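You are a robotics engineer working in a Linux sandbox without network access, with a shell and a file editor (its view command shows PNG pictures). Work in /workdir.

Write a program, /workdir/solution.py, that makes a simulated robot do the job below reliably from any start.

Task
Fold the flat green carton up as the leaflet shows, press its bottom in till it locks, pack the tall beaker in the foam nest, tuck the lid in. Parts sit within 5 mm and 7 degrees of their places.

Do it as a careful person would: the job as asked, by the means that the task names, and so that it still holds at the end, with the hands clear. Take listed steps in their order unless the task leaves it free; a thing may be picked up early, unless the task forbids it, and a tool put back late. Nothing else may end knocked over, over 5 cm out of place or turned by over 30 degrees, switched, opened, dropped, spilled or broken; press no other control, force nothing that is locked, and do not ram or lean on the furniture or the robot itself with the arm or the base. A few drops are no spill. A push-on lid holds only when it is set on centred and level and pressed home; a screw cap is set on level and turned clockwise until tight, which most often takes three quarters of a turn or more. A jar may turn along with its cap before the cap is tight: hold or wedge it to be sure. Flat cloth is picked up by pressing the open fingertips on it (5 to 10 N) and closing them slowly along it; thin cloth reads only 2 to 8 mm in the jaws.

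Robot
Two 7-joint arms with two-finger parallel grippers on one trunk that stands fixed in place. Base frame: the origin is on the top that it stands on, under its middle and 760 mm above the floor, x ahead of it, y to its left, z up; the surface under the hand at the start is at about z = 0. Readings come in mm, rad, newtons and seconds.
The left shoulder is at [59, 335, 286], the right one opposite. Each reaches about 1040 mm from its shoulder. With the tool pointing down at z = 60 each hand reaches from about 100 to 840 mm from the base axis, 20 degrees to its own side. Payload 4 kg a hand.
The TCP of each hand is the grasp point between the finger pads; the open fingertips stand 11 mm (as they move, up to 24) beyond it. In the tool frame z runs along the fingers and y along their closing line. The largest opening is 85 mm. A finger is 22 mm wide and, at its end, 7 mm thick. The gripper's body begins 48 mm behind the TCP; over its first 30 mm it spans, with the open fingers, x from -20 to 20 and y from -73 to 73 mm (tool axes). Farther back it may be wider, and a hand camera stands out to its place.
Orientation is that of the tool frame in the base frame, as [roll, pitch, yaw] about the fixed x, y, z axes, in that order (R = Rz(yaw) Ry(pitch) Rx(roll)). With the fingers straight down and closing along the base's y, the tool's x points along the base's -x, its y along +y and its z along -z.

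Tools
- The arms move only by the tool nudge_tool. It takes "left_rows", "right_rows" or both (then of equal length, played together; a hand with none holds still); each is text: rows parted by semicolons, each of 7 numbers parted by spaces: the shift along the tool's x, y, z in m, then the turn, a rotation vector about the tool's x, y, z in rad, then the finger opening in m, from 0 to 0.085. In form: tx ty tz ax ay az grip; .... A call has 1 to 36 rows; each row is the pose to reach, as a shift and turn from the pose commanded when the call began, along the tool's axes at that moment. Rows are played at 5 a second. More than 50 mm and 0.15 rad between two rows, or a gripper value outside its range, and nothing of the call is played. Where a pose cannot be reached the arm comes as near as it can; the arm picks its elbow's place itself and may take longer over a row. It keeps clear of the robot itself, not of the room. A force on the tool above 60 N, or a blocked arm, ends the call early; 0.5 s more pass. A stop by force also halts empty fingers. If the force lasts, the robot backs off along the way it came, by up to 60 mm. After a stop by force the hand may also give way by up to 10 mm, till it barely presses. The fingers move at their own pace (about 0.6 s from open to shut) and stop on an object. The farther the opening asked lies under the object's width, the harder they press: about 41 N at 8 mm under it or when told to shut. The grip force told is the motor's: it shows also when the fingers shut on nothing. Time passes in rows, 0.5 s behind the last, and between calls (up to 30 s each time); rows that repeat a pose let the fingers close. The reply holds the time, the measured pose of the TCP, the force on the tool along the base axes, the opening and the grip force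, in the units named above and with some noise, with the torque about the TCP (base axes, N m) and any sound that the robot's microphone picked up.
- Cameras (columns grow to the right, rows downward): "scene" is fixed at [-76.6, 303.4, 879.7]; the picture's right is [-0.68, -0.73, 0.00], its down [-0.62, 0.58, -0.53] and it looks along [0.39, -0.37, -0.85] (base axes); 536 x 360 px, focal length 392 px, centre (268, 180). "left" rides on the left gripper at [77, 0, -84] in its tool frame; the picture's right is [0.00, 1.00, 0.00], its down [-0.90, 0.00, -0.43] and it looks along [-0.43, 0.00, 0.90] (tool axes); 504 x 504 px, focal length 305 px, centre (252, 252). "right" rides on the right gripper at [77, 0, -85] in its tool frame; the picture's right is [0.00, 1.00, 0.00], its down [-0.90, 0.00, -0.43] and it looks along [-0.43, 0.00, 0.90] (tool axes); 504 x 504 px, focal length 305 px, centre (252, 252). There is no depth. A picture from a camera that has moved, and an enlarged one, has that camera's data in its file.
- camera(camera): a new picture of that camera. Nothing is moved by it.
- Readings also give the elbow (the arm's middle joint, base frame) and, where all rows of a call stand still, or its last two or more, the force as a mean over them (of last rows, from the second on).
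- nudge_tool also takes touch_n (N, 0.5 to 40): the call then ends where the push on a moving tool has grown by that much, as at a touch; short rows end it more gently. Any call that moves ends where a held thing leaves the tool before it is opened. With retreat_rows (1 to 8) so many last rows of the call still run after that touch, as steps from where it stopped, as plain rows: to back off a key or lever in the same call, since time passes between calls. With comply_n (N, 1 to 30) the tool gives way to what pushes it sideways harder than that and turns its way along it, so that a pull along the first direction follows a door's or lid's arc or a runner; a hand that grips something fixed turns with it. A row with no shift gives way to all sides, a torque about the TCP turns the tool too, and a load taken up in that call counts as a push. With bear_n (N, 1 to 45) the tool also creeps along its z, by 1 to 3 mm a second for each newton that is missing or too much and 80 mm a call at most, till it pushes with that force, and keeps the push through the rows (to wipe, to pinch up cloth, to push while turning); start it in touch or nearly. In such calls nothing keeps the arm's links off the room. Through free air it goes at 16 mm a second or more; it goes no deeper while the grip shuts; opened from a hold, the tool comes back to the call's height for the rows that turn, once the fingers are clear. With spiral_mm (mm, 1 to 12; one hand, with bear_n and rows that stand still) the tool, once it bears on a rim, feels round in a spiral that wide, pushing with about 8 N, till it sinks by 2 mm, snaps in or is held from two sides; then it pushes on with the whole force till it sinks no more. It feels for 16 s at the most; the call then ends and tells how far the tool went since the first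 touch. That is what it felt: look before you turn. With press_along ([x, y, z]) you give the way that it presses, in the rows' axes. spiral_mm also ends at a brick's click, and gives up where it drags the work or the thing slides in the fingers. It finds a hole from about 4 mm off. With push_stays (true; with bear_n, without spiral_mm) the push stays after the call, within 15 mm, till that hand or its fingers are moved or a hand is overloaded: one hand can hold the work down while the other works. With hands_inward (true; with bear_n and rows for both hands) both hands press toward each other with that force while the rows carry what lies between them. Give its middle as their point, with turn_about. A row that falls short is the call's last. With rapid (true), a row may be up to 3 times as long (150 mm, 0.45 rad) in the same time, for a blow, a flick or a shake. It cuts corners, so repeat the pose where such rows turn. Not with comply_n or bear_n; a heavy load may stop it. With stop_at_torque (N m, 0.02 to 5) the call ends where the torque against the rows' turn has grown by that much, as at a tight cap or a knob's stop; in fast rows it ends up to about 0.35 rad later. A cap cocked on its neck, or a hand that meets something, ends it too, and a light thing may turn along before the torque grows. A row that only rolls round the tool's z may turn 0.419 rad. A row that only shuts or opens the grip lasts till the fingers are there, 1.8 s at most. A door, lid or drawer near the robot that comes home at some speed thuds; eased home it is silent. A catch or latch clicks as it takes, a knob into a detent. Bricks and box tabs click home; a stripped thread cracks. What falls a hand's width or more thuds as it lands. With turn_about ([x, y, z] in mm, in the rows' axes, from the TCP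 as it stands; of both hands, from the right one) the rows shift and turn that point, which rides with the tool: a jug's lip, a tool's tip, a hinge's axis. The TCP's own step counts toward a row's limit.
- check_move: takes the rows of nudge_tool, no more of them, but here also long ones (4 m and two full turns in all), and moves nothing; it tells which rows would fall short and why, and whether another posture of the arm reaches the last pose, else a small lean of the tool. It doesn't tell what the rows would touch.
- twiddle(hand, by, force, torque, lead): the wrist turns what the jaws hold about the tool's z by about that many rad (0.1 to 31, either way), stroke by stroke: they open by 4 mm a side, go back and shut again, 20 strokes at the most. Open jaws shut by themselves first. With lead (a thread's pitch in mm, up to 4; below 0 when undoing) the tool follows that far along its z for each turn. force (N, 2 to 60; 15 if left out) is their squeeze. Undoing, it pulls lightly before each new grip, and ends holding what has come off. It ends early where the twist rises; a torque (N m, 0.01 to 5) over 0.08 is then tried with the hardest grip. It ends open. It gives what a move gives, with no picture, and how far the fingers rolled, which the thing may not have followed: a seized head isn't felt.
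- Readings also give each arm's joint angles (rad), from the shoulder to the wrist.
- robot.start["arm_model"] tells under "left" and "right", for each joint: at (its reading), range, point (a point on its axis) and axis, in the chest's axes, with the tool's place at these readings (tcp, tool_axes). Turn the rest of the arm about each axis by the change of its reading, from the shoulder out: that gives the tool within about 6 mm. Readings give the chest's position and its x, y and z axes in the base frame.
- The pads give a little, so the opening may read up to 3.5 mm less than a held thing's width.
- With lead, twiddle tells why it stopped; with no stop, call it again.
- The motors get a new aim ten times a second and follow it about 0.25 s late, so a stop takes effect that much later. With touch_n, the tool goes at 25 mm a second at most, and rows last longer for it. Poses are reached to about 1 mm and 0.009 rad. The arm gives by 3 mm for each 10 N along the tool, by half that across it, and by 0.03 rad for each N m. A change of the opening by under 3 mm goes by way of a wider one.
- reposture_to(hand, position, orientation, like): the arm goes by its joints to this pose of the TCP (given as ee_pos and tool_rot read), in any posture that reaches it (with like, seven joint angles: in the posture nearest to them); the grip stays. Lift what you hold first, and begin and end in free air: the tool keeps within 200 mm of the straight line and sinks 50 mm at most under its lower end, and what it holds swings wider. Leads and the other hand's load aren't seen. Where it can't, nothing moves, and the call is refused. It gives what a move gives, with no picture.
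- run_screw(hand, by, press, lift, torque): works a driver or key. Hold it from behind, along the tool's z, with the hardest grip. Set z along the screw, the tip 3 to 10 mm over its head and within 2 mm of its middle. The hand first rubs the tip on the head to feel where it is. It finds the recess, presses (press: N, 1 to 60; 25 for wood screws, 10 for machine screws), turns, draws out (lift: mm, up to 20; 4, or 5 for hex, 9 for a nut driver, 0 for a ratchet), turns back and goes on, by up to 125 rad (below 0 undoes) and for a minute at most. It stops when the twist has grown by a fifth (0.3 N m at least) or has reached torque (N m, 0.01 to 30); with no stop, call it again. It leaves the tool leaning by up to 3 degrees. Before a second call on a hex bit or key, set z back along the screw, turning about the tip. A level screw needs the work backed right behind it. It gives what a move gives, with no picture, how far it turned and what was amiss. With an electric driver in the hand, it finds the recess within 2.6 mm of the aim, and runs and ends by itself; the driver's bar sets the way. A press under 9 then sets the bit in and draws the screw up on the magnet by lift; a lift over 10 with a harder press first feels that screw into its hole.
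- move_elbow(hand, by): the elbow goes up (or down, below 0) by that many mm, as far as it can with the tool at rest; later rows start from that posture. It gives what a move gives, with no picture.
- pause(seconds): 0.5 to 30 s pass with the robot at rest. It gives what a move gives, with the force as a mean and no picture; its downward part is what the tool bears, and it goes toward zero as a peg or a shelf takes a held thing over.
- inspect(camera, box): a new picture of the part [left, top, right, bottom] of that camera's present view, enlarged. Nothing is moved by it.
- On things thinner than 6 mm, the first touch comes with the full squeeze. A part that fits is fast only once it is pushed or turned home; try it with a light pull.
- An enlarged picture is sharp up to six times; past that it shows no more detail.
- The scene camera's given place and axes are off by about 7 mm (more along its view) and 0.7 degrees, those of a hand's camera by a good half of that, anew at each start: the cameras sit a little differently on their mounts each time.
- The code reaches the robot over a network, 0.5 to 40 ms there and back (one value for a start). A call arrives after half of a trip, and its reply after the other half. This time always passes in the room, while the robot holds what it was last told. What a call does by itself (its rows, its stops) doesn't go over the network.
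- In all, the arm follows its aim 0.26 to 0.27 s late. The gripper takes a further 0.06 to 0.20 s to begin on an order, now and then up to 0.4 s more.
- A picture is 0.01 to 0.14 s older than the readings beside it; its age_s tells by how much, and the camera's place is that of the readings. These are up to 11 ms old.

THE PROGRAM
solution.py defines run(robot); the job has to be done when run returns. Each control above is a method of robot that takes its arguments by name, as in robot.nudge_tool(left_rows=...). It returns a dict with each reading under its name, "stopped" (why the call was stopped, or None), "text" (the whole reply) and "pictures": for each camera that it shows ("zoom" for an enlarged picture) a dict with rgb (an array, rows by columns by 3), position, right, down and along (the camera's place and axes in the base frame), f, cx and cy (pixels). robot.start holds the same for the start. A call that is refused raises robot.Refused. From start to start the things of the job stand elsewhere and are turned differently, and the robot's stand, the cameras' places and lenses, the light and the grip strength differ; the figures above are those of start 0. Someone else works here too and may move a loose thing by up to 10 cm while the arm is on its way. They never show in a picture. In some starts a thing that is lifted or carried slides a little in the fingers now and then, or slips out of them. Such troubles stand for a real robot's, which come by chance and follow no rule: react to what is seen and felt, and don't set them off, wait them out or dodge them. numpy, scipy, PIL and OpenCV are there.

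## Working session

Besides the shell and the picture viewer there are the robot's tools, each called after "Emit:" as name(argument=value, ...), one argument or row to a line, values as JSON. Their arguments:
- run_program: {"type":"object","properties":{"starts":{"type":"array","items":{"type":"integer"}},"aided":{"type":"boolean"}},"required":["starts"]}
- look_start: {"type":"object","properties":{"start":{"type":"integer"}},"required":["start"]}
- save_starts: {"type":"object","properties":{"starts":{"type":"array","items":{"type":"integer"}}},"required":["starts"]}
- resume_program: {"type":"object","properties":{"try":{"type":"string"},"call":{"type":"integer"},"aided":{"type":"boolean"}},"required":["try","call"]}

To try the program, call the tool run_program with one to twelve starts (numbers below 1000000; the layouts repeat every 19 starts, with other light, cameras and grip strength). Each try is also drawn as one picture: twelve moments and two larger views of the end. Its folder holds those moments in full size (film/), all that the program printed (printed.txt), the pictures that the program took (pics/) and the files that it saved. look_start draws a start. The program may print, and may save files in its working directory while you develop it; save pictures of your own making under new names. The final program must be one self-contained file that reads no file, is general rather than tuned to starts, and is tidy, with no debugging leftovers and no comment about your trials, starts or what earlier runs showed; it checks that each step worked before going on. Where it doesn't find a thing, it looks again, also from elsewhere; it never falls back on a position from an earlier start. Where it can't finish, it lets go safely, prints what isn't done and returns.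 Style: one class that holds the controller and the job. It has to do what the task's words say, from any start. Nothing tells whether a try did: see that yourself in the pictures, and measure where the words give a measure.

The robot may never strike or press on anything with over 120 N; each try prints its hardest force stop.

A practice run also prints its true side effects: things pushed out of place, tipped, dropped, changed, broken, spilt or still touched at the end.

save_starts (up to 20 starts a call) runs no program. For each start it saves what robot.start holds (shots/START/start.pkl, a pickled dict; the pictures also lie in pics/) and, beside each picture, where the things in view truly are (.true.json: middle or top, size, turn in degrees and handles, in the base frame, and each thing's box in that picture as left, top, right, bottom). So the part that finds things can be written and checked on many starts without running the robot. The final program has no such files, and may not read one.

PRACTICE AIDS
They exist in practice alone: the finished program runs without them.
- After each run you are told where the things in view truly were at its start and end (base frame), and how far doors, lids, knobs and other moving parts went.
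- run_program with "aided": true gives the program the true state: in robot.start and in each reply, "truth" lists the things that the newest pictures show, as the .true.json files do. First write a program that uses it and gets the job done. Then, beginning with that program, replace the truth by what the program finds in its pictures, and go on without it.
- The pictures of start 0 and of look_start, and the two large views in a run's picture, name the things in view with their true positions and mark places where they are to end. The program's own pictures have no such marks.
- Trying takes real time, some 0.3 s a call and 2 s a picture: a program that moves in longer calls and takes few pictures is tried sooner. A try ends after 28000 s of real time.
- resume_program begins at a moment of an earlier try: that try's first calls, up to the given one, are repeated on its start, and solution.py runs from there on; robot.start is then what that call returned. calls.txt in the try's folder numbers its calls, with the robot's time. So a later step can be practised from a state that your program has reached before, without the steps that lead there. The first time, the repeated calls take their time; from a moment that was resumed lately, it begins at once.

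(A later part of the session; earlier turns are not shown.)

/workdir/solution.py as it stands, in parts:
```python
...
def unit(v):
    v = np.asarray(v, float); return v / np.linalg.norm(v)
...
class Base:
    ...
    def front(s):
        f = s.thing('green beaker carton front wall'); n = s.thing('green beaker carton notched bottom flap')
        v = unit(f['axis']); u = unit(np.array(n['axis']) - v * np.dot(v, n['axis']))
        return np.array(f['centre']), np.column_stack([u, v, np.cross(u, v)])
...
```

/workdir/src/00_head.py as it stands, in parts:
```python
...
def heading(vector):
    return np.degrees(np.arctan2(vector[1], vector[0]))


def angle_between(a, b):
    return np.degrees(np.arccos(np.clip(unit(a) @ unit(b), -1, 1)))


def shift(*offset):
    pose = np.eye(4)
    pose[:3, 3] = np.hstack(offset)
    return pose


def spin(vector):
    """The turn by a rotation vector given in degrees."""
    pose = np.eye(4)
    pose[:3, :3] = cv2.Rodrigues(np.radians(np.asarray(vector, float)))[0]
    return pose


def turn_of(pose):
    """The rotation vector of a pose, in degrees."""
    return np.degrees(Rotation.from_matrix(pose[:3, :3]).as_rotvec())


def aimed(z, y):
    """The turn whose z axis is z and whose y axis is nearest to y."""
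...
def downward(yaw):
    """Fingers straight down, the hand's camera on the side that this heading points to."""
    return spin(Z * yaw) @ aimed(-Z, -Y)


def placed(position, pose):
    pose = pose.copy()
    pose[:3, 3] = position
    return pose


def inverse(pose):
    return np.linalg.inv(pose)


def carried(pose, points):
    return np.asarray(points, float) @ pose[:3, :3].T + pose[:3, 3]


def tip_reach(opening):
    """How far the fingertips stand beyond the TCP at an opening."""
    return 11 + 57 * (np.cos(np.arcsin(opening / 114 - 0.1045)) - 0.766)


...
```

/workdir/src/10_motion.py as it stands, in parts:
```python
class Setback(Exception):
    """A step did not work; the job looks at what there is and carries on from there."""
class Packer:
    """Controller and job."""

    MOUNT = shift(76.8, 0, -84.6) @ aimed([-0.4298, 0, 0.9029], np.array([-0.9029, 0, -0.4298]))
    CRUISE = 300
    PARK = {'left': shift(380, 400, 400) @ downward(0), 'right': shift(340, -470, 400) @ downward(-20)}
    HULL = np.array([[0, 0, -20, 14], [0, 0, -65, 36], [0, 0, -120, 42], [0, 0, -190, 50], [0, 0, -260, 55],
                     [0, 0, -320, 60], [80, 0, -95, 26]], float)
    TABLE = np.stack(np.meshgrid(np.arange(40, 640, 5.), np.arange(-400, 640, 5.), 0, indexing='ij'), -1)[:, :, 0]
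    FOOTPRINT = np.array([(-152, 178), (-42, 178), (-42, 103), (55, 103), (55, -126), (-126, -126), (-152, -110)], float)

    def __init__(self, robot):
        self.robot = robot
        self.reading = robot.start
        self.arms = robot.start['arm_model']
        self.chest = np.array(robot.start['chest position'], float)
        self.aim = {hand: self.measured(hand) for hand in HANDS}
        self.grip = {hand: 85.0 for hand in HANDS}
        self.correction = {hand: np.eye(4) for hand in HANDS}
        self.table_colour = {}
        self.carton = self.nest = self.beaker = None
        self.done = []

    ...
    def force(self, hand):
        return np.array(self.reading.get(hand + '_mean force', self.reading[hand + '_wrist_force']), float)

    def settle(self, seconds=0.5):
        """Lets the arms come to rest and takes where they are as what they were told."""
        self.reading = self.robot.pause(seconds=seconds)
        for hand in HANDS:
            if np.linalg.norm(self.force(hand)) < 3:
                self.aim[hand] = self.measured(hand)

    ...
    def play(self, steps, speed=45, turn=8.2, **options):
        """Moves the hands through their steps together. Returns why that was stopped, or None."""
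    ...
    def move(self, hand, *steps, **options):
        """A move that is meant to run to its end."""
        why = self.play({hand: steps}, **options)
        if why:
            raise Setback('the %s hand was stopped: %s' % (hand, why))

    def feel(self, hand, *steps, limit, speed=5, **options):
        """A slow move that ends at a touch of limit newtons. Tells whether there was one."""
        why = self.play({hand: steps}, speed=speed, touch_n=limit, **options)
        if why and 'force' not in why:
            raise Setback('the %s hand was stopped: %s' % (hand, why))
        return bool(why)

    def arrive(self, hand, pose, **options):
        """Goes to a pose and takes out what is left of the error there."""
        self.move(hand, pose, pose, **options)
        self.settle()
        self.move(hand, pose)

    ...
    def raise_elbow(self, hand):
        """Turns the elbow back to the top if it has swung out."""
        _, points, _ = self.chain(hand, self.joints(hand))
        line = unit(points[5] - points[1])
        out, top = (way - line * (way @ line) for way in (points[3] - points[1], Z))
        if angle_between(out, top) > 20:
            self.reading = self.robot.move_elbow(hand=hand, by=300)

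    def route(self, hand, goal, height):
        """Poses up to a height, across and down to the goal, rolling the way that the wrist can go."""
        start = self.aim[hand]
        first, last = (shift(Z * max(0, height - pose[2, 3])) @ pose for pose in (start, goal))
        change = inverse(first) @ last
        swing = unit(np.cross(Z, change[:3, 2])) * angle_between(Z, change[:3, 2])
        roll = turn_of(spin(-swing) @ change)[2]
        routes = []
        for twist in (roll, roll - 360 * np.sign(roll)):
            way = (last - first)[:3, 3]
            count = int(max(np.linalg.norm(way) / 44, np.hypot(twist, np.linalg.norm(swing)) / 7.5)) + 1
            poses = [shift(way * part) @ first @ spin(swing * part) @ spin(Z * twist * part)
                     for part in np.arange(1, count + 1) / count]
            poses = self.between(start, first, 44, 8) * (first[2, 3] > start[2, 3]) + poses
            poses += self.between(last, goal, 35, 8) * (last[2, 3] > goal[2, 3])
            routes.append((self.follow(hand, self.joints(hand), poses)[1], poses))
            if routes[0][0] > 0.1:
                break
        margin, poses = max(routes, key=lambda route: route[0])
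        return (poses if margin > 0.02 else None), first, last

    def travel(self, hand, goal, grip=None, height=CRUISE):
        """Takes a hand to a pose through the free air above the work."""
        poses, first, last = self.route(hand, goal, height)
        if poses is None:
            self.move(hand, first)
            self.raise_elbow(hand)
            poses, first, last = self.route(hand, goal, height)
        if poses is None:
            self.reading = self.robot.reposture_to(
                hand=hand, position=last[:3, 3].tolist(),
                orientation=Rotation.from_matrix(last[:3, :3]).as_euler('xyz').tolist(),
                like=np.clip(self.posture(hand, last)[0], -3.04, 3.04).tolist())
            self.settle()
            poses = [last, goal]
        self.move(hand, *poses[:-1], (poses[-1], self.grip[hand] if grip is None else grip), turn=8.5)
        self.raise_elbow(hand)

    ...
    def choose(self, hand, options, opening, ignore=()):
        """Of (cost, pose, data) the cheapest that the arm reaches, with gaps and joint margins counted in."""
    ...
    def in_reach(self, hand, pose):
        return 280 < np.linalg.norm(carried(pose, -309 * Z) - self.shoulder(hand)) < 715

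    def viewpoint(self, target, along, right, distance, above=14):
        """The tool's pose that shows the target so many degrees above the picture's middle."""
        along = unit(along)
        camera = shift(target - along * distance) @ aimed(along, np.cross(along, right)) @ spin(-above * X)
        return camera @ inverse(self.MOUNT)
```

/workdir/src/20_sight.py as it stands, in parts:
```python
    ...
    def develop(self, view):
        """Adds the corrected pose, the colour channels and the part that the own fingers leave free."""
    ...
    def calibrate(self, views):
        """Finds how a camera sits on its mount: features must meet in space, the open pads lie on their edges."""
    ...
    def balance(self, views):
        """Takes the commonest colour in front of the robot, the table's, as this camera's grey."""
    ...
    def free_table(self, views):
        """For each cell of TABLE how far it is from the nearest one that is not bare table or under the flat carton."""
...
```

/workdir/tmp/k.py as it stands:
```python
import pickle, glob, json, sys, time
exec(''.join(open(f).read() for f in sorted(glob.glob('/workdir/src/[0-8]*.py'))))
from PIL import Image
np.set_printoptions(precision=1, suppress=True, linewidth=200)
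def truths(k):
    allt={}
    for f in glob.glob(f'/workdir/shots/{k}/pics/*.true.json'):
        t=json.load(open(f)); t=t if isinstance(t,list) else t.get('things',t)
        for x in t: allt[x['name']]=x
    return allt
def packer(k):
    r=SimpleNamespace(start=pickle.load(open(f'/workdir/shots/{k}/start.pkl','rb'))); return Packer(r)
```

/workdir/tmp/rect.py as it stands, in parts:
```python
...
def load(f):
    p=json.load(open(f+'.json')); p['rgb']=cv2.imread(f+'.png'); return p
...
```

```bash
cd /workdir && cat > src/30_job.py <<'EOF'

    # ------------------------------------------------------------------ the flat carton

    def survey(self):
        """Looks over the table with both hands from four sides each."""
        targets, views = {'left': (350, 270, 0), 'right': (350, -70, 0)}, []
        for yaw, lean, distance in ((20, 0, 390), (75, 25, 370), (130, 0, 400), (185, -12, 350)):
            self.play({hand: [(shift(targets[hand]) @ spin(Y * lean) @ shift(Z * distance)
                               @ downward(180 + yaw * (1 if hand == 'left' else -1)), 85)] for hand in HANDS})
            self.reading = self.robot.pause(seconds=0.5)
            views += [self.look(hand) for hand in HANDS]
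        for hand, own in zip(HANDS, (views[::2], views[1::2])):
            self.balance(own)
            self.calibrate([self.develop(view) for view in own])
        self.find_things([self.develop(view) for view in views])
        self.free = self.free_table(views)
        self.travel('right', self.PARK['right'])

    @staticmethod
    def leg_grip(pose, side, tilt):
        """The hand on the edges of the notched flap's inner leg, its fingertips just over the table."""
        spot = carried(pose, (-40.2, -119.5 + 0.2 * max(0, tilt), 0))
        return (shift(spot[:2], 1.4 + 11 * sin(abs(tilt))) @ spin(Z * heading(pose[:3, 0])) @ spin(X * tilt)
                @ aimed(-Z, side * X) @ shift(-24 * Z))

    def plan_pick(self, ways):
        """The grip on the flat carton and which of these ways it should be slid before."""
        pose, options = self.carton.pose, []
        rim = carried(pose, [np.r_[a + (b - a) * part, 0] for a, b in zip(self.FOOTPRINT, np.roll(self.FOOTPRINT, 1, 0))
                             for part in (0, 1 / 3, 2 / 3)])
        for way in ways:
            length = np.linalg.norm(way)
            swept = self.room(self.free, rim + np.linspace(0, 1, 9)[:, None, None] * way)
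            crowding = np.maximum(0, np.minimum(swept[0], 12) - swept).max(0).sum()
            for side, tilt in itertools.product((1, -1), (0, -8, 8, -15, 15, -22, 22)):
                cost = 30 * (length > 0) + 0.3 * length + 5 * crowding + 0.1 * tilt ** 2 + 15 * (side < 0)
                options.append((cost, shift(way) @ self.leg_grip(pose, side, tilt), (way, side, tilt)))
        return self.choose('left', options, 48)[1]

    def slide_carton(self, way):
        """Slides the flat carton with two fingertips pressed on it."""
        pose, options = self.carton.pose, []
        for spot, yaw, lean in itertools.product(((-45, 0), (-100, 0), (-100, 70), (0, 0)), range(0, 360, 45),
                                                 (0, 12, 24)):
            middle = carried(pose, (*spot, 0)) * [1, 1, 0]
            tool = shift(middle) @ downward(yaw) @ spin(Y * lean) @ shift(-tip_reach(60) * Z)
            if self.in_reach('left', shift(way) @ tool):
                options.append((lean + 0.3 * np.hypot(spot[0] + 45, spot[1]), tool, None))
        tool, _ = self.choose('left', options, 60)
        self.travel('left', shift(Z * 25) @ tool, 60, height=200)
        if not self.feel('left', shift(-2 * Z) @ tool, limit=4, speed=3):
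            raise Setback('the fingertips did not meet the carton')
        self.move('left', shift(way) @ self.aim['left'], speed=10, bear_n=5,
                  press_along=(-tool[2, :3]).tolist())
        self.settle()
        self.move('left', shift(Z * 120) @ self.aim['left'])
        self.carton.pose = shift(way) @ pose

    def inspect_flat(self):
        """Looks at the flat carton from above and measures where it lies."""
        middle = carried(self.carton.pose, (-45, 0, 0))
        options = [(abs(lean) + 0.1 * angle_between(downward(yaw)[:3, 0], self.aim['left'][:3, 0]),
                    self.viewpoint(middle, spin(Y * lean)[:3, :3] @ -Z, downward(yaw)[:3, 1], 380), None)
                   for yaw in range(0, 360, 45) for lean in (0, 15, 30)]
        self.travel('left', self.choose('left', options, 85)[0], 85, height=200)
        self.see_carton([self.look('left')], 'lying')

    def pick_carton(self):
        ways = [np.array([x, y, 0.]) for x in range(-90, 240, 15) for y in range(-90, 91, 30)]
        for attempt in range(4):
            way, side, tilt = self.plan_pick(ways if attempt < 3 else [np.zeros(3)])
            if not way.any():
                break
            self.slide_carton(way)
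            self.inspect_flat()
        self.travel('left', shift(Z * 70) @ self.leg_grip(self.carton.pose, side, tilt), 48, height=200)
        self.settle()
        self.see_carton([self.look('left')], 'lying')
        grip = self.leg_grip(self.carton.pose, side, tilt)
        self.arrive('left', shift(Z * 14) @ grip, speed=20)
        if self.feel('left', shift(Z * 0.5) @ grip, limit=5):
            raise Setback('the fingers met something over the table')
        self.move('left', 15, 15, 15)
        if not 21 < self.opening('left') < 29:
            raise Setback('the fingers did not get the flap')
        held = inverse(self.carton.pose) @ self.aim['left']
        self.move('left', shift(Z * 60) @ self.aim['left'], speed=15)
        self.move('left', placed((*grip[:2, 3], 430), self.leg_grip(self.carton.pose, side, tilt)), speed=35)
        goal = self.AIR @ shift(-60 * Y) @ spin(21 * X) @ shift(60 * Y) @ held
        self.raise_elbow('left')
        self.travel('left', placed((*goal[:2, 3], 430), self.AIR @ held), lead=0.4)
        self.move('left', goal, turn=5)
        self.carton.pose = self.AIR.copy()
        self.carton.angles.update(tube=11, notched=21)

    # ------------------------------------------------------------------ the tube and its bottom

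    def entry(self, across, depth, level, pitch, opening, yaw=0):
        """The right hand with the tip of its lower pad so deep in the tube's open end."""
        return (self.carton.pose @ shift(across, 60 - depth, level) @ spin(Z * yaw) @ spin(X * pitch)
                @ aimed(-Y, Z) @ shift(0, opening / 2, -tip_reach(opening)), opening)

    def open_tube(self):
        """The right hand pushes a finger under the front wall and along it, which squares the tube, and grips."""
        self.travel('right', *self.entry(-30, -60, 100, 50, 60), height=520)
        self.settle()
        views = [self.look('right')]
        self.move('right', self.entry(-30, -70, 40, 22, 60), speed=25)
        self.settle()
        self.see_carton(views + [self.look('right')], 'held')
        self.move('right', self.entry(-30, -30, 10, 20, 24), speed=20)
        self.arrive('right', self.entry(-30, -10, -2, 20, 24)[0], speed=10)
        self.move('right', self.entry(-30, 8, -6, 20, 24), speed=5)
        self.note('in')
        self.move('right', self.entry(-30, 14, -4, 10, 12), self.entry(-30, 20, -2.5, 0, 5), speed=5, turn=3)
        self.note('level')
        self.move('right', self.entry(-30, 60, -2.5, 0, 5), self.entry(30, 60, -2.5, 0, 5), speed=7)
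        self.note('30')
        self.move('right', self.entry(41, 60, -2.5, 0, 5, self.YAW), speed=3, turn=1.5)
        self.move('right', 0, 0, 0)
        self.note('shut')
        self.move('left', 44, 44)
        self.move('left', shift(0, 55, 35) @ self.aim['left'], speed=20)
        self.carton.angles.update(tube=87, notched=8)

    def poke(self, across, out, level):
        """The left hand's shut fingers pointing at the bottom, their tip so far out of it."""
        return self.carton.pose @ shift(across, -60 - out - 23.5, level) @ aimed(Y, X)

    def check_bottom(self):
        self.move('left', (self.poke(0, 115, -70), 0), speed=30)
        self.settle()
        self.see_carton([self.look('left')], 'held')

    def fold_notched(self):
        arc = [self.poke(0, 32 * cos(angle), 11 - 32 * sin(angle)) for angle in range(0, 136, 15)]
        self.move('left', self.poke(0, 115, 22), self.poke(0, 40, 22), speed=30)
        self.move('left', *arc, arc[-1], arc[-1])
        self.note('notched')
        self.move('left', self.poke(0, 0, -40), self.poke(0, 80, -40), speed=20)

    def fold_hook(self, side):
        arc = [self.poke(side * (59.5 - 32 * sin(angle) - 14 * np.clip(angle / 60 - 1, 0, 1)), 32 * cos(angle), -76)
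               for angle in range(0, 166, 15)]
        self.move('left', self.poke(side * 72, 78, -76), self.poke(side * 72, 32, -76), speed=25)
        self.move('left', *arc, arc[-1], arc[-1], speed=8)
        self.note('hook')
        self.move('left', arc[-3], arc[-5], self.poke(0, 0, -76), self.poke(0, 78, -76), speed=20)

    def press_tongue(self):
        arc = [self.poke(0, 48 * cos(angle), 48 * sin(angle) - 108) for angle in range(0, 91, 10)]
        self.move('left', self.poke(0, 85, -118), self.poke(0, 48, -118), speed=25)
        self.move('left', *arc[:4], speed=4)
        self.note('t30')
        self.move('left', *arc[4:], speed=8)
        self.feel('left', self.poke(0, -13, -60), limit=12, speed=3)
        self.note('t')
        self.move('left', self.poke(0, 40, -60), speed=15)

    def fold_bottom(self):
        self.move('left', (self.poke(0, 130, 0), 0), speed=30)
        self.check_bottom()
        self.fold_notched()
        self.check_bottom()
        for side in (1, -1):
            self.fold_hook(side)
        self.check_bottom()
        self.press_tongue()
        self.check_bottom()

    def stand_box(self):
        """Sets the box down on bare table, its front to the left."""
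        held = inverse(self.carton.pose) @ self.aim['right']
        spots = np.array([(x, y, 0) for x in (365, 385, 400) for y in range(40, 263, 6)], float)
        room = np.minimum(self.room(self.free, spots), 105)
        for thing in (self.nest, self.beaker):
            room = np.minimum(room, np.linalg.norm((spots - thing[:3, 3])[:, :2], axis=1) - 75)
        spot = spots[np.argmax(room - 0.05 * abs(spots[:, 0] - 385))]
        box = shift(spot + [0, 49.5, 60.5]) @ aimed(Y, Z)
        self.travel('left', self.PARK['left'], 85, height=420)
        self.move('right', shift(Z * 260) @ box @ held, turn=6, speed=30)
        self.raise_elbow('right')
        self.move('right', shift(Z * 18) @ box @ held, speed=30)
        self.settle()
        self.feel('right', shift(-5 * Z) @ box @ held, limit=2, speed=3)
        self.note('down')
        self.move('right', 12, 12)
        self.move('right', shift(10, 0, 0) @ self.aim['right'], shift(20, 0, 130) @ self.aim['right'], speed=15)
        self.travel('right', self.PARK['right'], 85, height=380)
        self.carton.pose = box
        self.carton.angles.update(tube=90)

    # ------------------------------------------------------------------ packing

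    def box(self, across, front, up, turn=None):
        """A pose over the standing box, from the middle of its rim. The fingers point down and close front to back."""
        return self.carton.pose @ shift(across, 60.5 + up, front - 49.5) @ (aimed(-Y, -Z) if turn is None else turn)

    def inspect_box(self):
        """Looks into the standing box from its front."""
        pose = self.carton.pose
        self.travel('left', self.viewpoint(self.box(0, 0, 0)[:3, 3], pose[:3, :3] @ [0, -1, -0.5],
                                           downward(heading(pose[:3, 2]))[:3, 1], 300), 85)
        self.settle()
        view = self.look('left')
        self.see_carton([view], 'standing')
        return view

    def flare_dust_flaps(self):
        turn = aimed(-Y, X)
        self.move('left', (self.box(0, 10, 120, turn), 70), self.box(0, 10, 5, turn), speed=25)
        self.move('left', 85, 85, self.box(0, 10, 130, turn), speed=25)

    def nest_grip(self, side, roll):
        return self.nest @ shift(0, side * 37.2, 24 + 7) @ aimed(-Z, -Y * side * roll)

    def pack_nest(self):
        self.inspect_box()
        self.flare_dust_flaps()
        options = [(10 * (roll < 0), self.nest_grip(side, roll), (side, roll)) for side in (1, -1) for roll in (1,)]
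        grip, (side, roll) = self.choose('left', options, 42, ignore=('nest',))
        self.travel('left', shift(Z * 110) @ grip, 42)
        self.settle()
        self.see_nest([self.look('left')])
        grip = self.nest_grip(side, roll)
        self.arrive('left', shift(Z * 30) @ grip, speed=25)
        if self.feel('left', grip, limit=5):
            raise Setback('a finger landed on the nest')
        self.move('left', 8, 8, 8)
        if not 11 < self.opening('left') < 20:
            raise Setback('the fingers did not get the nest')
        held = inverse(self.aim['left']) @ self.nest @ spin(Z * (90 - 90 * side))
        self.move('left', shift(Z * 40) @ self.aim['left'], speed=15)

        def over(front, up, tilt):
            return self.box(0, front, up, spin(X * tilt) @ aimed(Y, Z)) @ inverse(held)

        self.travel('left', over(45, 110, 0), height=330)
        self.settle()
        view = self.look('left')
        self.see_carton([view], 'standing')
        self.nest = self.aim['left'] @ held
        self.see_nest([view], held=True)
        held = inverse(self.aim['left']) @ self.nest
        self.move('left', over(7, 75, -5), speed=15)
        self.arrive('left', over(7, 40, -5), speed=10)
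        for steps in ((over(7, 27, -5), over(-1, 26, -5)), (over(-1, 15, 0), over(0, -8, 0))):
            stopped = self.feel('left', *steps, limit=4)
            self.note('nest %s' % stopped)
        self.move('left', 40, 40, 40)
        self.move('left', shift(Z * 120) @ self.aim['left'], speed=25)
        self.nest = self.box(0, 0, -92.5, aimed(Y, Z))
        self.see_nest([self.inspect_box()], packed=True)

    def beaker_grip(self, yaw):
        return shift(self.beaker[:2, 3], self.beaker[2, 3] + 43) @ downward(yaw)

    def pack_beaker(self):
        options = [(0.05 * angle_between(downward(yaw)[:3, 0], Y), self.beaker_grip(yaw), yaw) for yaw in range(0, 360, 30)]
        grip, yaw = self.choose('left', options, 80, ignore=('beaker',))
        self.travel('left', shift(Z * 110) @ grip, 80)
        self.settle()
        self.see_beaker([self.look('left')])
        grip = self.beaker_grip(yaw)
        self.arrive('left', shift(Z * 25) @ grip, speed=25)
        if self.feel('left', grip, limit=4):
            raise Setback('a finger landed on the beaker')
        self.move('left', 48, 48, 48)
        if not 53 < self.opening('left') < 60:
            raise Setback('the fingers did not get the beaker')
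        held = inverse(self.aim['left']) @ self.beaker
        self.move('left', shift(Z * 30) @ self.aim['left'], speed=15)
        turn = downward(heading(self.carton.pose[:3, 2]) - 30)
        self.travel('left', placed(self.box(0, 25, 150)[:3, 3], turn), height=330)
        self.settle()
        view = self.look('left')
        self.see_carton([view], 'standing')
        self.beaker = self.aim['left'] @ held
        self.see_beaker([view], held=True)
        foot = carried(inverse(self.aim['left']) @ self.beaker, -46 * Z)

        def over(height):
            return placed((*self.box(0, 0, 0)[:2, 3], height), turn) @ shift(-foot)

        self.move('left', over(170), over(75), speed=20)
        self.arrive('left', over(62), speed=10)
        stopped = self.feel('left', over(17), limit=5)
        self.note('beaker %s' % stopped)
        self.move('left', 66, 66, 66)
        self.move('left', shift(Z * 140) @ self.aim['left'], speed=20)
        self.beaker = shift(self.box(0, 0, 0)[:2, 3], 61)
        self.see_beaker([self.inspect_box()], packed=True)

    # ------------------------------------------------------------------ the lid

    def at_crease(self, lid, tool, out, opening, aside=0):
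        """Fingertips so far from the tuck's crease; lid and tool rise by these angles from the box's front."""
        def towards(angle):
            return Z * cos(angle) + Y * sin(angle)

        spot = towards(lid) * 98 + towards(tool) * (out + tip_reach(opening)) + towards(tool + 90) * aside
        return self.box(0, -49.5, 0, shift(spot) @ aimed(-towards(tool), towards(tool + 90))), opening

    def crease_tuck(self):
        lid = 90 - self.carton.angles['lid']
        self.travel('left', *self.at_crease(lid, lid, 45, 40))
        self.move('left', self.at_crease(lid, lid, 7, 40), speed=10)
        self.move('left', 0, 0, 0)
        self.note('pinch')
        arc = [self.at_crease(lid + (145 - lid) * part, lid + (15 - lid) * part, 7, 0) for part in np.linspace(0, 1, 12)]
        self.move('left', *arc, arc[-1], arc[-1], speed=15)
        self.note('bent')
        self.move('left', self.at_crease(145, 15, 7, 10), self.at_crease(145, 15, 30, 10), speed=8)
        self.move('left', self.at_crease(125, 60, 90, 24), speed=20)
        self.inspect_box()
        lid = 90 - self.carton.angles['lid']
        self.travel('left', *self.at_crease(lid, lid, 35, 24, -8))
        for out, opening, back in ((10, 24, 3), (2, 24, 3), (-4, 24, 3), (-9, 22, 2), (-14, 18, 2), (-20, 12, 1), (-22, 0, 0)):
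            self.move('left', *[self.at_crease(lid, lid, out, opening, back - opening / 2)] * 2, speed=6)
            self.note(str(out))
        self.move('left', 0, 0, 0, 0)
        self.note('sq')
        self.move('left', *[self.at_crease(lid, lid, -22, 46, -18)] * 2, self.at_crease(lid, lid, 45, 46, -18), speed=15)

    def fold_dust_flap(self, side):
        turn = aimed(-Y, X)
        arc = [self.box(side * (60.5 - 30 * sin(angle) - 14 * np.clip(angle / 40 - 1.5, 0, 1)), 15,
                        30 * cos(angle) + 23.5, turn) for angle in (0, 20, 40, 60, 80, 95, 108, 108)]
        self.move('left', (self.box(side * 82, 15, 100, turn), 0), self.box(side * 82, 15, 54, turn), speed=25)
        self.move('left', *arc, speed=12)
        self.move('left', self.box(side * 15, 15, 100, turn), speed=25)

    def close_lid(self):
        self.inspect_box()
        for side in (1, -1):
            self.fold_dust_flap(side)
        self.inspect_box()
        lid = 90 - self.carton.angles['lid']

        def push(angle):
            return self.box(0, 75 * cos(angle) - 49.5 - 7 - 14 * sin(angle) ** 2, 75 * sin(angle) + 24.5)

        behind = push(lid + 12)
        self.travel('left', shift(Z * 70) @ behind, 0, height=290)
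        self.move('left', *(push(angle) for angle in np.arange(lid + 12, 15, -10)), speed=15)
        self.note('lid')
        stopped = self.feel('left', push(10), push(-1), limit=6, speed=3)
        self.note('shut %s' % stopped)
        self.move('left', shift(Z * 80) @ self.aim['left'], speed=20)
        self.inspect_box()
EOF
cat > src/40_run.py <<'EOF'

    STEPS = ('survey', 'pick_carton', 'open_tube', 'fold_bottom', 'stand_box', 'pack_nest', 'pack_beaker',
             'crease_tuck', 'close_lid')
    YAW = 0

    def note(self, tag):
        pass
EOF
python3 - <<'EOF'
s=open('/workdir/src/10_motion.py').read()
s=s.replace("PARK = {'left': shift(380, 400, 400) @ downward(0), 'right': shift(340, -470, 400) @ downward(-20)}",
"PARK = {'left': shift(500, 460, 420) @ downward(90), 'right': shift(380, -400, 420) @ downward(0)}\n    AIR = shift(390, -20, 400) @ spin(Z * 180)")
s=s.replace("def route(self, hand, goal, height):","def route(self, hand, goal, height, lead):")
s=s.replace("""            count = int(max(np.linalg.norm(way) / 44, np.hypot(twist, np.linalg.norm(swing)) / 7.5)) + 1
            poses = [shift(way * part) @ first""","""            count = int(max(np.linalg.norm(way) / 44 / lead, np.hypot(twist, np.linalg.norm(swing)) / 7.5)) + 1
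            poses = [shift(way * min(1, part / lead)) @ first""")
s=s.replace("def travel(self, hand, goal, grip=None, height=CRUISE):","def travel(self, hand, goal, grip=None, height=CRUISE, lead=1.0):")
s=s.replace("self.route(hand, goal, height)","self.route(hand, goal, height, lead)")
s=s.replace("self.carton = self.nest = self.beaker = None","self.carton = self.nest = self.beaker = self.free = None")
open('/workdir/src/10_motion.py','w').write(s)
EOF
cat > dev/harness.py <<'EOF'


import pickle, sys, time, traceback, copy
np.set_printoptions(precision=1, suppress=True, linewidth=200)
NAMES = {'side wall': 'tube', 'front wall': 'tube', 'other side wall': 'tube', 'notched bottom flap': 'notched',
         'first hooked bottom flap': 'hook1', 'second hooked bottom flap': 'hook2', 'bottom tongue flap': 'tongue',
         'first dust flap': 'dust1', 'second dust flap': 'dust2', 'lid': 'lid', 'tuck flap': 'tuck'}
def short(name):
    name = name[20:]
    for key, own in (('wall', 'tube'), ('notched', 'notched'), ('first hook', 'hook1'), ('second hook', 'hook2'), ('tongue', 'tongue'),
                     ('first dust', 'dust1'), ('second dust', 'dust2'), ('lid', 'lid'), ('tuck', 'tuck')):
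        if key in name: return own
LOG = None
def log(*a):
    LOG.write(' '.join(str(x) for x in a) + '\n'); LOG.flush()

class Counted:
    def __init__(s, robot, calls=0):
        s.robot, s.start, s.calls, s.Refused = robot, robot.start, calls, robot.Refused
        s.truth = robot.start.get('truth'); s.seen = {}
    def __getattr__(s, name):
        def call(**kw):
            s.calls += 1
            r = getattr(s.robot, name)(**kw)
            if 'truth' in r: s.truth = r['truth']
            if name not in ('camera', 'inspect'):
                extra = [l[:150] for l in r['text'].split('\n') if not l.startswith(('left', 'right', 't:', 'chest'))]
                if extra or name == 'reposture_to': log('      call', s.calls, name, extra)
            return r
        return call

class Dev(Packer):
    TRUTH = set()
    def thing(s, name):
        return next((t for t in s.robot.truth or [] if t['name'] == name), None)
    def true_angles(s):
        return {short(t['name']): t['now'] for t in s.robot.truth or [] if t['name'].startswith('green beaker carton ')}
    def true_carton(s):
        b, f, n = (s.thing('green beaker carton' + k) for k in ('', ' front wall', ' notched bottom flap'))
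        if b and b['tilt'] <= 1 and b['centre'][2] < 3:
            return shift(b['centre'][:2], 0) @ spin(Z * b['yaw']) @ shift(96.8, 0, 8)
        if b and b['tilt'] >= 86 and b['centre'][2] < 66:
            a = s.true_angles().get('tube', 90)
            return shift(b['centre']) @ spin(Z * b['yaw']) @ spin(X * 90) @ shift(1 + 99 * cos(a), 0, 99 * sin(a))
        if f and n:
            v = unit(f['axis']); return shift(f['centre']) @ aimed(np.cross(n['axis'], v), v)
    def note(s, tag):
        if not s.robot.truth: return
        b = s.thing('green beaker carton'); f = s.thing('green beaker carton front wall')
        log('   ', tag, 'c%d t%.0f' % (s.robot.calls, s.reading['t']), ' '.join('%s=%.0f' % kv for kv in sorted(s.true_angles().items()) if abs(kv[1]) > 2),
            b and (b['centre'], b['yaw'], b['tilt']), 'F', s.force('left'), s.force('right'), 'op', s.opening('left'), s.opening('right'),
            *[(k[5:], t['centre'], t['tilt']) for k in ('foam nest', 'tall beaker') for t in [s.thing(k)] if t and k[5:] in tag])
    def record(s, kind, views, *args, **kw):
        if not hasattr(s, 'count'): s.count = 0
        slim = [{k: (cv2.imencode('.png', x)[1] if k == 'rgb' else x) for k, x in vars(v).items() if k not in ('green', 'blue', 'light', 'clear')} for v in views]
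        state = {k: copy.deepcopy(getattr(s, k)) for k in ('carton', 'nest', 'beaker', 'correction', 'table_colour', 'aim', 'grip')}
        pickle.dump(dict(kind=kind, views=slim, args=args, kw=kw, state=state, truth=s.truths if kind == 'things' else s.robot.truth, step=s.step, pose=s.true_carton(), angles=s.true_angles()),
                    open('see_%03d_%s.pkl' % (s.robot.calls, kind), 'wb'))
    def look(s, hand):
        view = Packer.look(s, hand)
        s.truths = getattr(s, 'truths', []) + list(s.robot.truth or [])
        return view
    def find_things(s, views):
        s.record('things', views)
        if 'things' not in s.TRUTH: return s.compare('things', Packer.find_things, views)
        s.robot.truth = s.truths[::-1]
        s.carton = SimpleNamespace(pose=s.true_carton(), angles=dict(tube=4, notched=0, hook1=0, hook2=0, tongue=0, dust1=0, dust2=0, lid=0, tuck=0))
        s.nest = s.true_nest(); s.beaker = s.true_beaker()
    def true_nest(s):
        t = s.thing('foam nest'); return t and shift(t['centre']) @ spin(Z * t['yaw'])
    def true_beaker(s):
        t = s.thing('tall beaker'); return t and shift(t['centre']) @ spin(Y * t['tilt'])
    def compare(s, kind, method, views, *a, **kw):
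        t = time.process_time()
        try: return method(s, views, *a, **kw)
        finally:
            if kind == 'things': s.robot.truth = s.truths[::-1]
            out = []
            if kind in ('things', 'carton') and s.carton is not None and s.true_carton() is not None:
                d = inverse(s.true_carton()) @ s.carton.pose
                out += ['carton', d[:3, 3], turn_of(d), ' '.join('%s=%.0f(%.0f)' % (k, s.carton.angles[k], v) for k, v in sorted(s.true_angles().items()) if abs(v - s.carton.angles[k]) > 5)]
            if kind in ('things', 'nest') and s.nest is not None and s.true_nest() is not None:
                out += ['nest', (s.nest - s.true_nest())[:3, 3], round((heading(s.nest[:3, 0]) - heading(s.true_nest()[:3, 0]) + 90) % 180 - 90, 1)]
            if kind in ('things', 'beaker') and s.beaker is not None and s.true_beaker() is not None:
                out += ['beaker', (s.beaker - s.true_beaker())[:3, 3], round(angle_between(s.beaker[:3, 2], Z)), s.thing('tall beaker')['tilt']]
            log('    see c%d' % s.robot.calls, kind, a, kw or '', 'err', *out, '%.1fs' % (time.process_time() - t))
    def see_carton(s, views, *a, **kw):
        s.record('carton', views, *a, **kw)
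        if 'carton' not in s.TRUTH: return s.compare('carton', Packer.see_carton, views, *a, **kw)
        pose = s.true_carton()
        if pose is None: s.note('see: NO TRUTH'); return
        d = inverse(s.carton.pose) @ pose
        s.carton.pose = pose; s.carton.angles.update(s.true_angles()); s.note('see %s %s %s' % (a[0], d[:3, 3].round(), turn_of(d).round()))
    def see_nest(s, views, *a, **kw):
        s.record('nest', views, *a, **kw)
        if 'nest' not in s.TRUTH: return s.compare('nest', Packer.see_nest, views, *a, **kw)
        pose = s.true_nest()
        if pose is None: s.note('nest: NO TRUTH'); return
        if pose[:3, 0] @ s.nest[:3, 0] < 0: pose = pose @ spin(Z * 180)
        s.note('see nest %s' % (pose - s.nest)[:3, 3].round()); s.nest = pose
    def see_beaker(s, views, *a, **kw):
        s.record('beaker', views, *a, **kw)
        if 'beaker' not in s.TRUTH: return s.compare('beaker', Packer.see_beaker, views, *a, **kw)
        pose = s.true_beaker()
        if pose is None: s.note('beaker: NO TRUTH'); return
        s.note('see beaker %s' % (pose - s.beaker)[:3, 3].round()); s.beaker = pose
    def plan_pick(s, ways):
        out = Packer.plan_pick(s, ways); log('    plan', out); return out
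    def checkpoint(s, name):
        s.step = name
        pickle.dump({k: v for k, v in vars(s).items() if k not in ('robot', 'truths')} | dict(calls=s.robot.calls, truth=s.robot.truth), open('ckpt_%s.pkl' % name, 'wb'))
        log(name, 'call', s.robot.calls, 't', s.reading['t'])

def run(robot):
    global LOG
    LOG = open('log.txt', 'w')
    Dev.TRUTH = set(TRUTH)
    if RESUME:
        state = pickle.load(open('/workdir/runs/' + RESUME, 'rb'))
        p = Dev.__new__(Dev); p.robot = Counted(robot, state.pop('calls')); p.robot.truth = state.pop('truth'); vars(p).update(state)
        if 't' in robot.start and 'left_ee_pos' in robot.start: p.reading = robot.start
        steps = p.STEPS[p.STEPS.index(p.step):]
    else:
        p = Dev(Counted(robot)); steps = p.STEPS
    variant(p)
    for name in steps:
        p.checkpoint(name)
        if name == UNTIL: break
        try: getattr(p, name)()
        except Exception as e:
            log(traceback.format_exc() if not isinstance(e, Setback) else 'SETBACK %s' % e); p.note('fail nest beaker'); print(name, repr(e)[:200]); break
    p.note('end nest beaker')
EOF
cat > mk.sh <<'EOF'
#!/bin/bash
# usage: mk.sh dev "truth kinds" [until] [resume pkl] | mk.sh final
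cd /workdir
if [ "$1" = final ]; then cat src/[0-9]*.py > solution.py; exit; fi
{ cat src/[0-8]*.py dev/harness.py dev/variant.py; echo "TRUTH='$2'.split(); UNTIL='$3'; RESUME='$4'"; } > solution.py
python3 -m py_compile solution.py && rm -rf __pycache__
EOF
chmod +x mk.sh
cat > dev/variant.py <<'EOF'
def variant(p):
    pass
EOF
cat > tmp/d3.py <<'EOF'
exec(open('/workdir/tmp/k.py').read())
for k in (3,4,18):
    p=packer(k); S=pickle.load(open(f'runs/030_start{k}/shots.pkl','rb')); V=[]
    for s in S:
        p.robot.camera=lambda camera:{'pictures':{camera:s['pic']}}
        V.append(p.look(s['cam']))
    for h in HANDS:
        W=[v for v in V if v.hand==h]; p.balance(W); [p.develop(v) for v in W]
    t=truths(k)['green beaker carton']; p.carton=SimpleNamespace(pose=shift(t['centre'])@spin(Z*t['yaw'])@shift(96.8,0,9))
    p.free=p.free_table(V); t=time.time()
    print(k,p.plan_pick([np.array([x, y, 0.]) for x in range(-90, 240, 15) for y in range(-90, 91, 30)]),time.time()-t)
EOF
python3 tmp/d3.py; ./mk.sh dev "things carton nest beaker" ""
```

```text
3 (array([0., 0., 0.]), 1, 0) 0.22623085975646973
4 (array([0., 0., 0.]), 1, -22) 0.22901201248168945
18 (array([-90.,   0.,   0.]), 1, 0) 0.2196047306060791
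```

```bash
cd /workdir && ls src dev && tail -2 solution.py && ls runs | tail -4
```

```text
dev:
base.py
harness.py
t1.py
t2.py
t3.py
t4.py
variant.py

src:
00_head.py
10_motion.py
20_sight.py
30_job.py
40_run.py
    pass
TRUTH='things carton nest beaker'.split(); UNTIL=''; RESUME=''
029_start0
030_start18
030_start3
030_start4
```

Emit:
run_program(
  starts=[0,4,5],
  aided=true,
)

```text
start 0: the program ran to its end; ended at 14 s after 17 calls; force stops 0; side effects: none; picture: runs/031_start0/film.png
truly, at the start (base frame, mm): green beaker carton middle [248.0, 69.0, 0.0], turned 44.0 degrees; foam nest middle [198.0, -94.0, 32.0], turned -68.0 degrees; tall beaker middle [344.0, -71.0, 54.0], turned -138.0 degrees; tuck flap middle [557.0, 163.0, 235.0], turned to 63.0 degrees (shut 90.0, open 0.0); front wall middle [561.0, 163.0, 178.0], turned to 89.9 degrees (shut 0.0, open 90.0); lid middle [610.0, 163.0, 242.0], turned to 87.2 degrees (shut 90.0, open -15.0); other side wall middle [611.0, 217.0, 180.0], turned to 89.9 degrees (shut 0.0, open 90.0); tuck flap middle [563.0, 167.0, 111.0], turned to 58.0 degrees (shut 90.0, open 0.0); notched bottom flap middle [591.0, 163.0, 122.0], turned to 89.9 degrees (shut 90.0, open 0.0); tuck flap middle [570.0, 285.0, 133.0], turned to 86.0 degrees (shut 90.0, open 0.0); second dust flap middle [613.0, 81.0, 242.0], turned to 80.0 degrees (shut 90.0, open 0.0); other side wall middle [616.0, 101.0, 179.0], turned to 89.9 degrees (shut 0.0, open 90.0); first dust flap middle [614.0, -106.0, 242.0], turned to 80.0 degrees (shut 90.0, open 0.0); tuck flap middle [572.0, -71.0, 270.0], turned to 78.0 degrees (shut 90.0, open 0.0); tuck flap middle [570.0, 46.0, 267.0], turned to 87.0 degrees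 (shut 90.0, open 0.0); lid middle [617.0, 167.0, 120.0], turned to 90.1 degrees (shut 90.0, open -15.0)
truly, at the end (base frame, mm): green beaker carton middle [248.0, 69.0, 0.0], turned 44.0 degrees; foam nest middle [198.0, -94.0, 32.0], turned -68.0 degrees; tall beaker middle [344.0, -71.0, 54.0], turned -138.0 degrees; tuck flap middle [572.0, -71.0, 270.0], turned to 78.0 degrees (shut 90.0, open 0.0); tuck flap middle [570.0, 46.0, 267.0], turned to 87.0 degrees (shut 90.0, open 0.0); second hooked bottom flap middle [273.0, 403.0, 38.0], turned to 3.6 degrees (shut 90.0, open 0.0); front wall middle [568.0, -71.0, 178.0], turned to 90.0 degrees (shut 0.0, open 90.0); bottom tongue flap middle [265.0, 424.0, 40.0], turned to -3.5 degrees (shut 90.0, open 0.0); second hooked bottom flap middle [259.0, 407.0, 31.0], turned to 2.5 degrees (shut 90.0, open 0.0); green beaker carton second hooked bottom flap middle [287.0, -2.0, 5.0], turned to 0.0 degrees (shut 90.0, open 0.0); beaker board middle [282.0, -132.0, 4.0], turned -89.0 degrees; green beaker carton first dust flap middle [268.0, 199.0, 4.0], turned to -0.0 degrees (shut 90.0, open 0.0); second hooked bottom flap middle [243.0, 408.0, 29.0], turned to 3.7 degrees (shut 90.0, open 0.0); bottom tongue flap middle [262.0, 431.0, 37.0], turned to -3.7 degrees (shut 90.0, open 0.0); bottom tongue flap middle [252.0, 428.0, 34.0], turned to -3.7 degrees (shut 90.0, open 0.0); gift carton blank middle [350.0, 425.0, 38.0], turned -90.0 degrees
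truly, parts that move: tuck flap turns from 90 (shut) to 0 (open) degrees: 63 at the start, 63 to 63 on the way, 63 at the end; front wall turns from 0 (shut) to 90 (open) degrees: 89.9 at the start, 89.9 to 90 on the way, 90 at the end; lid turns from 90 (shut) to -15 (open) degrees: 87.2 at the start, 87.2 to 87.2 on the way, 87.2 at the end; other side wall turns from 0 (shut) to 90 (open) degrees: 89.9 at the start, 89.9 to 89.9 on the way, 89.9 at the end; tuck flap turns from 90 (shut) to 0 (open) degrees: 58 at the start, 58 to 58 on the way, 58 at the end; notched bottom flap turns from 90 (shut) to 0 (open) degrees: 89.9 at the start, 89.9 to 89.9 on the way, 89.9 at the end; tuck flap turns from 90 (shut) to 0 (open) degrees: 86 at the start, 86 to 86 on the way, 86 at the end; second dust flap turns from 90 (shut) to 0 (open) degrees: 80 at the start, 80 to 80 on the way, 80 at the end
survey TypeError("can't multiply sequence by non-int of type 'numpy.bool'")

start 4: the program ran to its end; ended at 14 s after 17 calls; force stops 0; side effects: none; picture: runs/031_start4/film.png
truly, at the start (base frame, mm): green beaker carton middle [346.0, 154.0, 0.0], turned -166.0 degrees; foam nest middle [189.0, -110.0, 32.0], turned 139.0 degrees; tall beaker middle [320.0, -261.0, 29.0], turned 2.0 degrees; tuck flap middle [572.0, -71.0, 270.0], turned to 78.0 degrees (shut 90.0, open 0.0); tuck flap middle [557.0, 163.0, 235.0], turned to 63.0 degrees (shut 90.0, open 0.0); front wall middle [568.0, -71.0, 178.0], turned to 90.0 degrees (shut 0.0, open 90.0); first dust flap middle [614.0, -106.0, 242.0], turned to 80.0 degrees (shut 90.0, open 0.0); lid middle [622.0, -72.0, 259.0], turned to 67.0 degrees (shut 90.0, open -15.0); second dust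 flap middle [616.0, -37.0, 242.0], turned to 80.0 degrees (shut 90.0, open 0.0); side wall middle [617.0, -126.0, 179.0], turned to 90.0 degrees (shut 0.0, open 90.0); front wall middle [561.0, 163.0, 178.0], turned to 89.9 degrees (shut 0.0, open 90.0); lid middle [610.0, 163.0, 242.0], turned to 87.2 degrees (shut 90.0, open -15.0); tuck flap middle [562.0, -65.0, 111.0], turned to 58.0 degrees (shut 90.0, open 0.0); tuck flap middle [570.0, 46.0, 267.0], turned to 87.0 degrees (shut 90.0, open 0.0); notched bottom flap middle [598.0, -71.0, 123.0], turned to 89.8 degrees (shut 90.0, open 0.0); other side wall middle [619.0, -17.0, 179.0], turned to 90.0 degrees (shut 0.0, open 90.0)
truly, at the end (base frame, mm): green beaker carton middle [346.0, 154.0, 0.0], turned -166.0 degrees; foam nest middle [189.0, -110.0, 32.0], turned 139.0 degrees; tall beaker middle [320.0, -261.0, 29.0], turned 2.0 degrees; tuck flap middle [572.0, -71.0, 270.0], turned to 78.0 degrees (shut 90.0, open 0.0); tuck flap middle [570.0, 46.0, 267.0], turned to 87.0 degrees (shut 90.0, open 0.0); second hooked bottom flap middle [273.0, 403.0, 38.0], turned to 3.6 degrees (shut 90.0, open 0.0); front wall middle [568.0, -71.0, 178.0], turned to 90.0 degrees (shut 0.0, open 90.0); bottom tongue flap middle [265.0, 424.0, 40.0], turned to -3.5 degrees (shut 90.0, open 0.0); beaker board middle [262.0, -119.0, 4.0], turned -91.0 degrees; second hooked bottom flap middle [259.0, 407.0, 31.0], turned to 2.5 degrees (shut 90.0, open 0.0); green beaker carton notched bottom flap middle [231.0, 215.0, 9.0], turned to 0.3 degrees (shut 90.0, open 0.0); second hooked bottom flap middle [243.0, 408.0, 29.0], turned to 3.7 degrees (shut 90.0, open 0.0); front wall middle [561.0, 163.0, 178.0], turned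 to 89.9 degrees (shut 0.0, open 90.0); bottom tongue flap middle [262.0, 431.0, 37.0], turned to -3.7 degrees (shut 90.0, open 0.0); green beaker carton bottom tongue flap middle [326.0, 237.0, 1.0], turned to 0.0 degrees (shut 90.0, open 0.0); green beaker carton second hooked bottom flap middle [348.0, 235.0, 5.0], turned to 0.0 degrees (shut 90.0, open 0.0)
truly, parts that move: tuck flap turns from 90 (shut) to 0 (open) degrees: 78 at the start, 78 to 78 on the way, 78 at the end; tuck flap turns from 90 (shut) to 0 (open) degrees: 63 at the start, 63 to 63 on the way, 63 at the end; front wall turns from 0 (shut) to 90 (open) degrees: 90 at the start, 90 to 90 on the way, 90 at the end; first dust flap turns from 90 (shut) to 0 (open) degrees: 80 at the start, 80 to 80 on the way, 80 at the end; lid turns from 90 (shut) to -15 (open) degrees: 67 at the start, 67 to 67 on the way, 67 at the end; second dust flap turns from 90 (shut) to 0 (open) degrees: 80 at the start, 80 to 80 on the way, 80 at the end; side wall turns from 0 (shut) to 90 (open) degrees: 90 at the start, 90 to 90 on the way, 90 at the end; front wall turns from 0 (shut) to 90 (open) degrees: 89.9 at the start, 89.9 to 89.9 on the way, 89.9 at the end
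survey TypeError("can't multiply sequence by non-int of type 'numpy.bool'")

start 5: the program ran to its end; ended at 15 s after 19 calls; force stops 0; side effects: none; picture: runs/031_start5/film.png
truly, at the start (base frame, mm): green beaker carton middle [228.0, 299.0, 0.0], turned -160.0 degrees; foam nest middle [166.0, -10.0, 31.0], turned 175.0 degrees; tall beaker middle [323.0, 46.0, 54.0], turned -111.0 degrees; tuck flap middle [572.0, 79.0, 270.0], turned to 78.0 degrees (shut 90.0, open 0.0); tuck flap middle [569.0, 551.0, 141.0], turned to 87.0 degrees (shut 90.0, open 0.0); front wall middle [568.0, 79.0, 178.0], turned to 90.0 degrees (shut 0.0, open 90.0); first dust flap middle [615.0, 44.0, 242.0], turned to 80.0 degrees (shut 90.0, open 0.0); lid middle [622.0, 78.0, 259.0], turned to 67.0 degrees (shut 90.0, open -15.0); tuck flap middle [570.0, 196.0, 267.0], turned to 87.0 degrees (shut 90.0, open 0.0); second dust flap middle [616.0, 113.0, 242.0], turned to 80.0 degrees (shut 90.0, open 0.0); lid middle [618.0, 549.0, 135.0], turned to 72.0 degrees (shut 90.0, open -15.0); second dust flap middle [614.0, 584.0, 121.0], turned to 82.0 degrees (shut 90.0, open 0.0); tuck flap middle [570.0, 435.0, 133.0], turned to 86.0 degrees (shut 90.0, open 0.0); first dust flap middle [611.0, 515.0, 121.0], turned to 82.0 degrees (shut 90.0, open 0.0); first dust flap middle [613.0, 161.0, 242.0], turned to 80.0 degrees (shut 90.0, open 0.0); tuck flap middle [562.0, 85.0, 111.0], turned to 58.0 degrees (shut 90.0, open 0.0)
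truly, at the end (base frame, mm): green beaker carton middle [228.0, 299.0, 0.0], turned -160.0 degrees; foam nest middle [166.0, -10.0, 31.0], turned 175.0 degrees; tall beaker middle [323.0, 46.0, 54.0], turned -111.0 degrees; tuck flap middle [557.0, 313.0, 235.0], turned to 63.0 degrees (shut 90.0, open 0.0); tuck flap middle [570.0, 196.0, 267.0], turned to 87.0 degrees (shut 90.0, open 0.0); tuck flap middle [572.0, 79.0, 270.0], turned to 78.0 degrees (shut 90.0, open 0.0); lid middle [610.0, 313.0, 242.0], turned to 87.2 degrees (shut 90.0, open -15.0); second dust flap middle [613.0, 231.0, 242.0], turned to 80.0 degrees (shut 90.0, open 0.0); front wall middle [561.0, 313.0, 178.0], turned to 89.9 degrees (shut 0.0, open 90.0); lid middle [619.0, 196.0, 258.0], turned to 68.5 degrees (shut 90.0, open -15.0); front wall middle [566.0, 196.0, 178.0], turned to 89.9 degrees (shut 0.0, open 90.0); first dust flap middle [613.0, 161.0, 242.0], turned to 80.0 degrees (shut 90.0, open 0.0); side wall middle [610.0, 258.0, 179.0], turned to 89.9 degrees (shut 0.0, open 90.0); other side wall middle [616.0, 251.0, 179.0], turned to 89.9 degrees (shut 0.0, open 90.0); front wall middle [568.0, 79.0, 178.0], turned to 90.0 degrees (shut 0.0, open 90.0); second dust flap middle [616.0, 113.0, 242.0], turned to 80.0 degrees (shut 90.0, open 0.0)
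truly, parts that move: tuck flap turns from 90 (shut) to 0 (open) degrees: 78 at the start, 78 to 78 on the way, 78 at the end; tuck flap turns from 90 (shut) to 0 (open) degrees: 87 at the start, 87 to 87 on the way, 87 at the end; front wall turns from 0 (shut) to 90 (open) degrees: 90 at the start, 90 to 90 on the way, 90 at the end; first dust flap turns from 90 (shut) to 0 (open) degrees: 80 at the start, 80 to 80 on the way, 80 at the end; lid turns from 90 (shut) to -15 (open) degrees: 67 at the start, 67 to 67 on the way, 67 at the end; tuck flap turns from 90 (shut) to 0 (open) degrees: 87 at the start, 87 to 87 on the way, 87 at the end; second dust flap turns from 90 (shut) to 0 (open) degrees: 80 at the start, 80 to 80 on the way, 80 at the end; lid turns from 90 (shut) to -15 (open) degrees: 72 at the start, 72 to 72 on the way, 72 at the end
survey TypeError("can't multiply sequence by non-int of type 'numpy.bool'")
```

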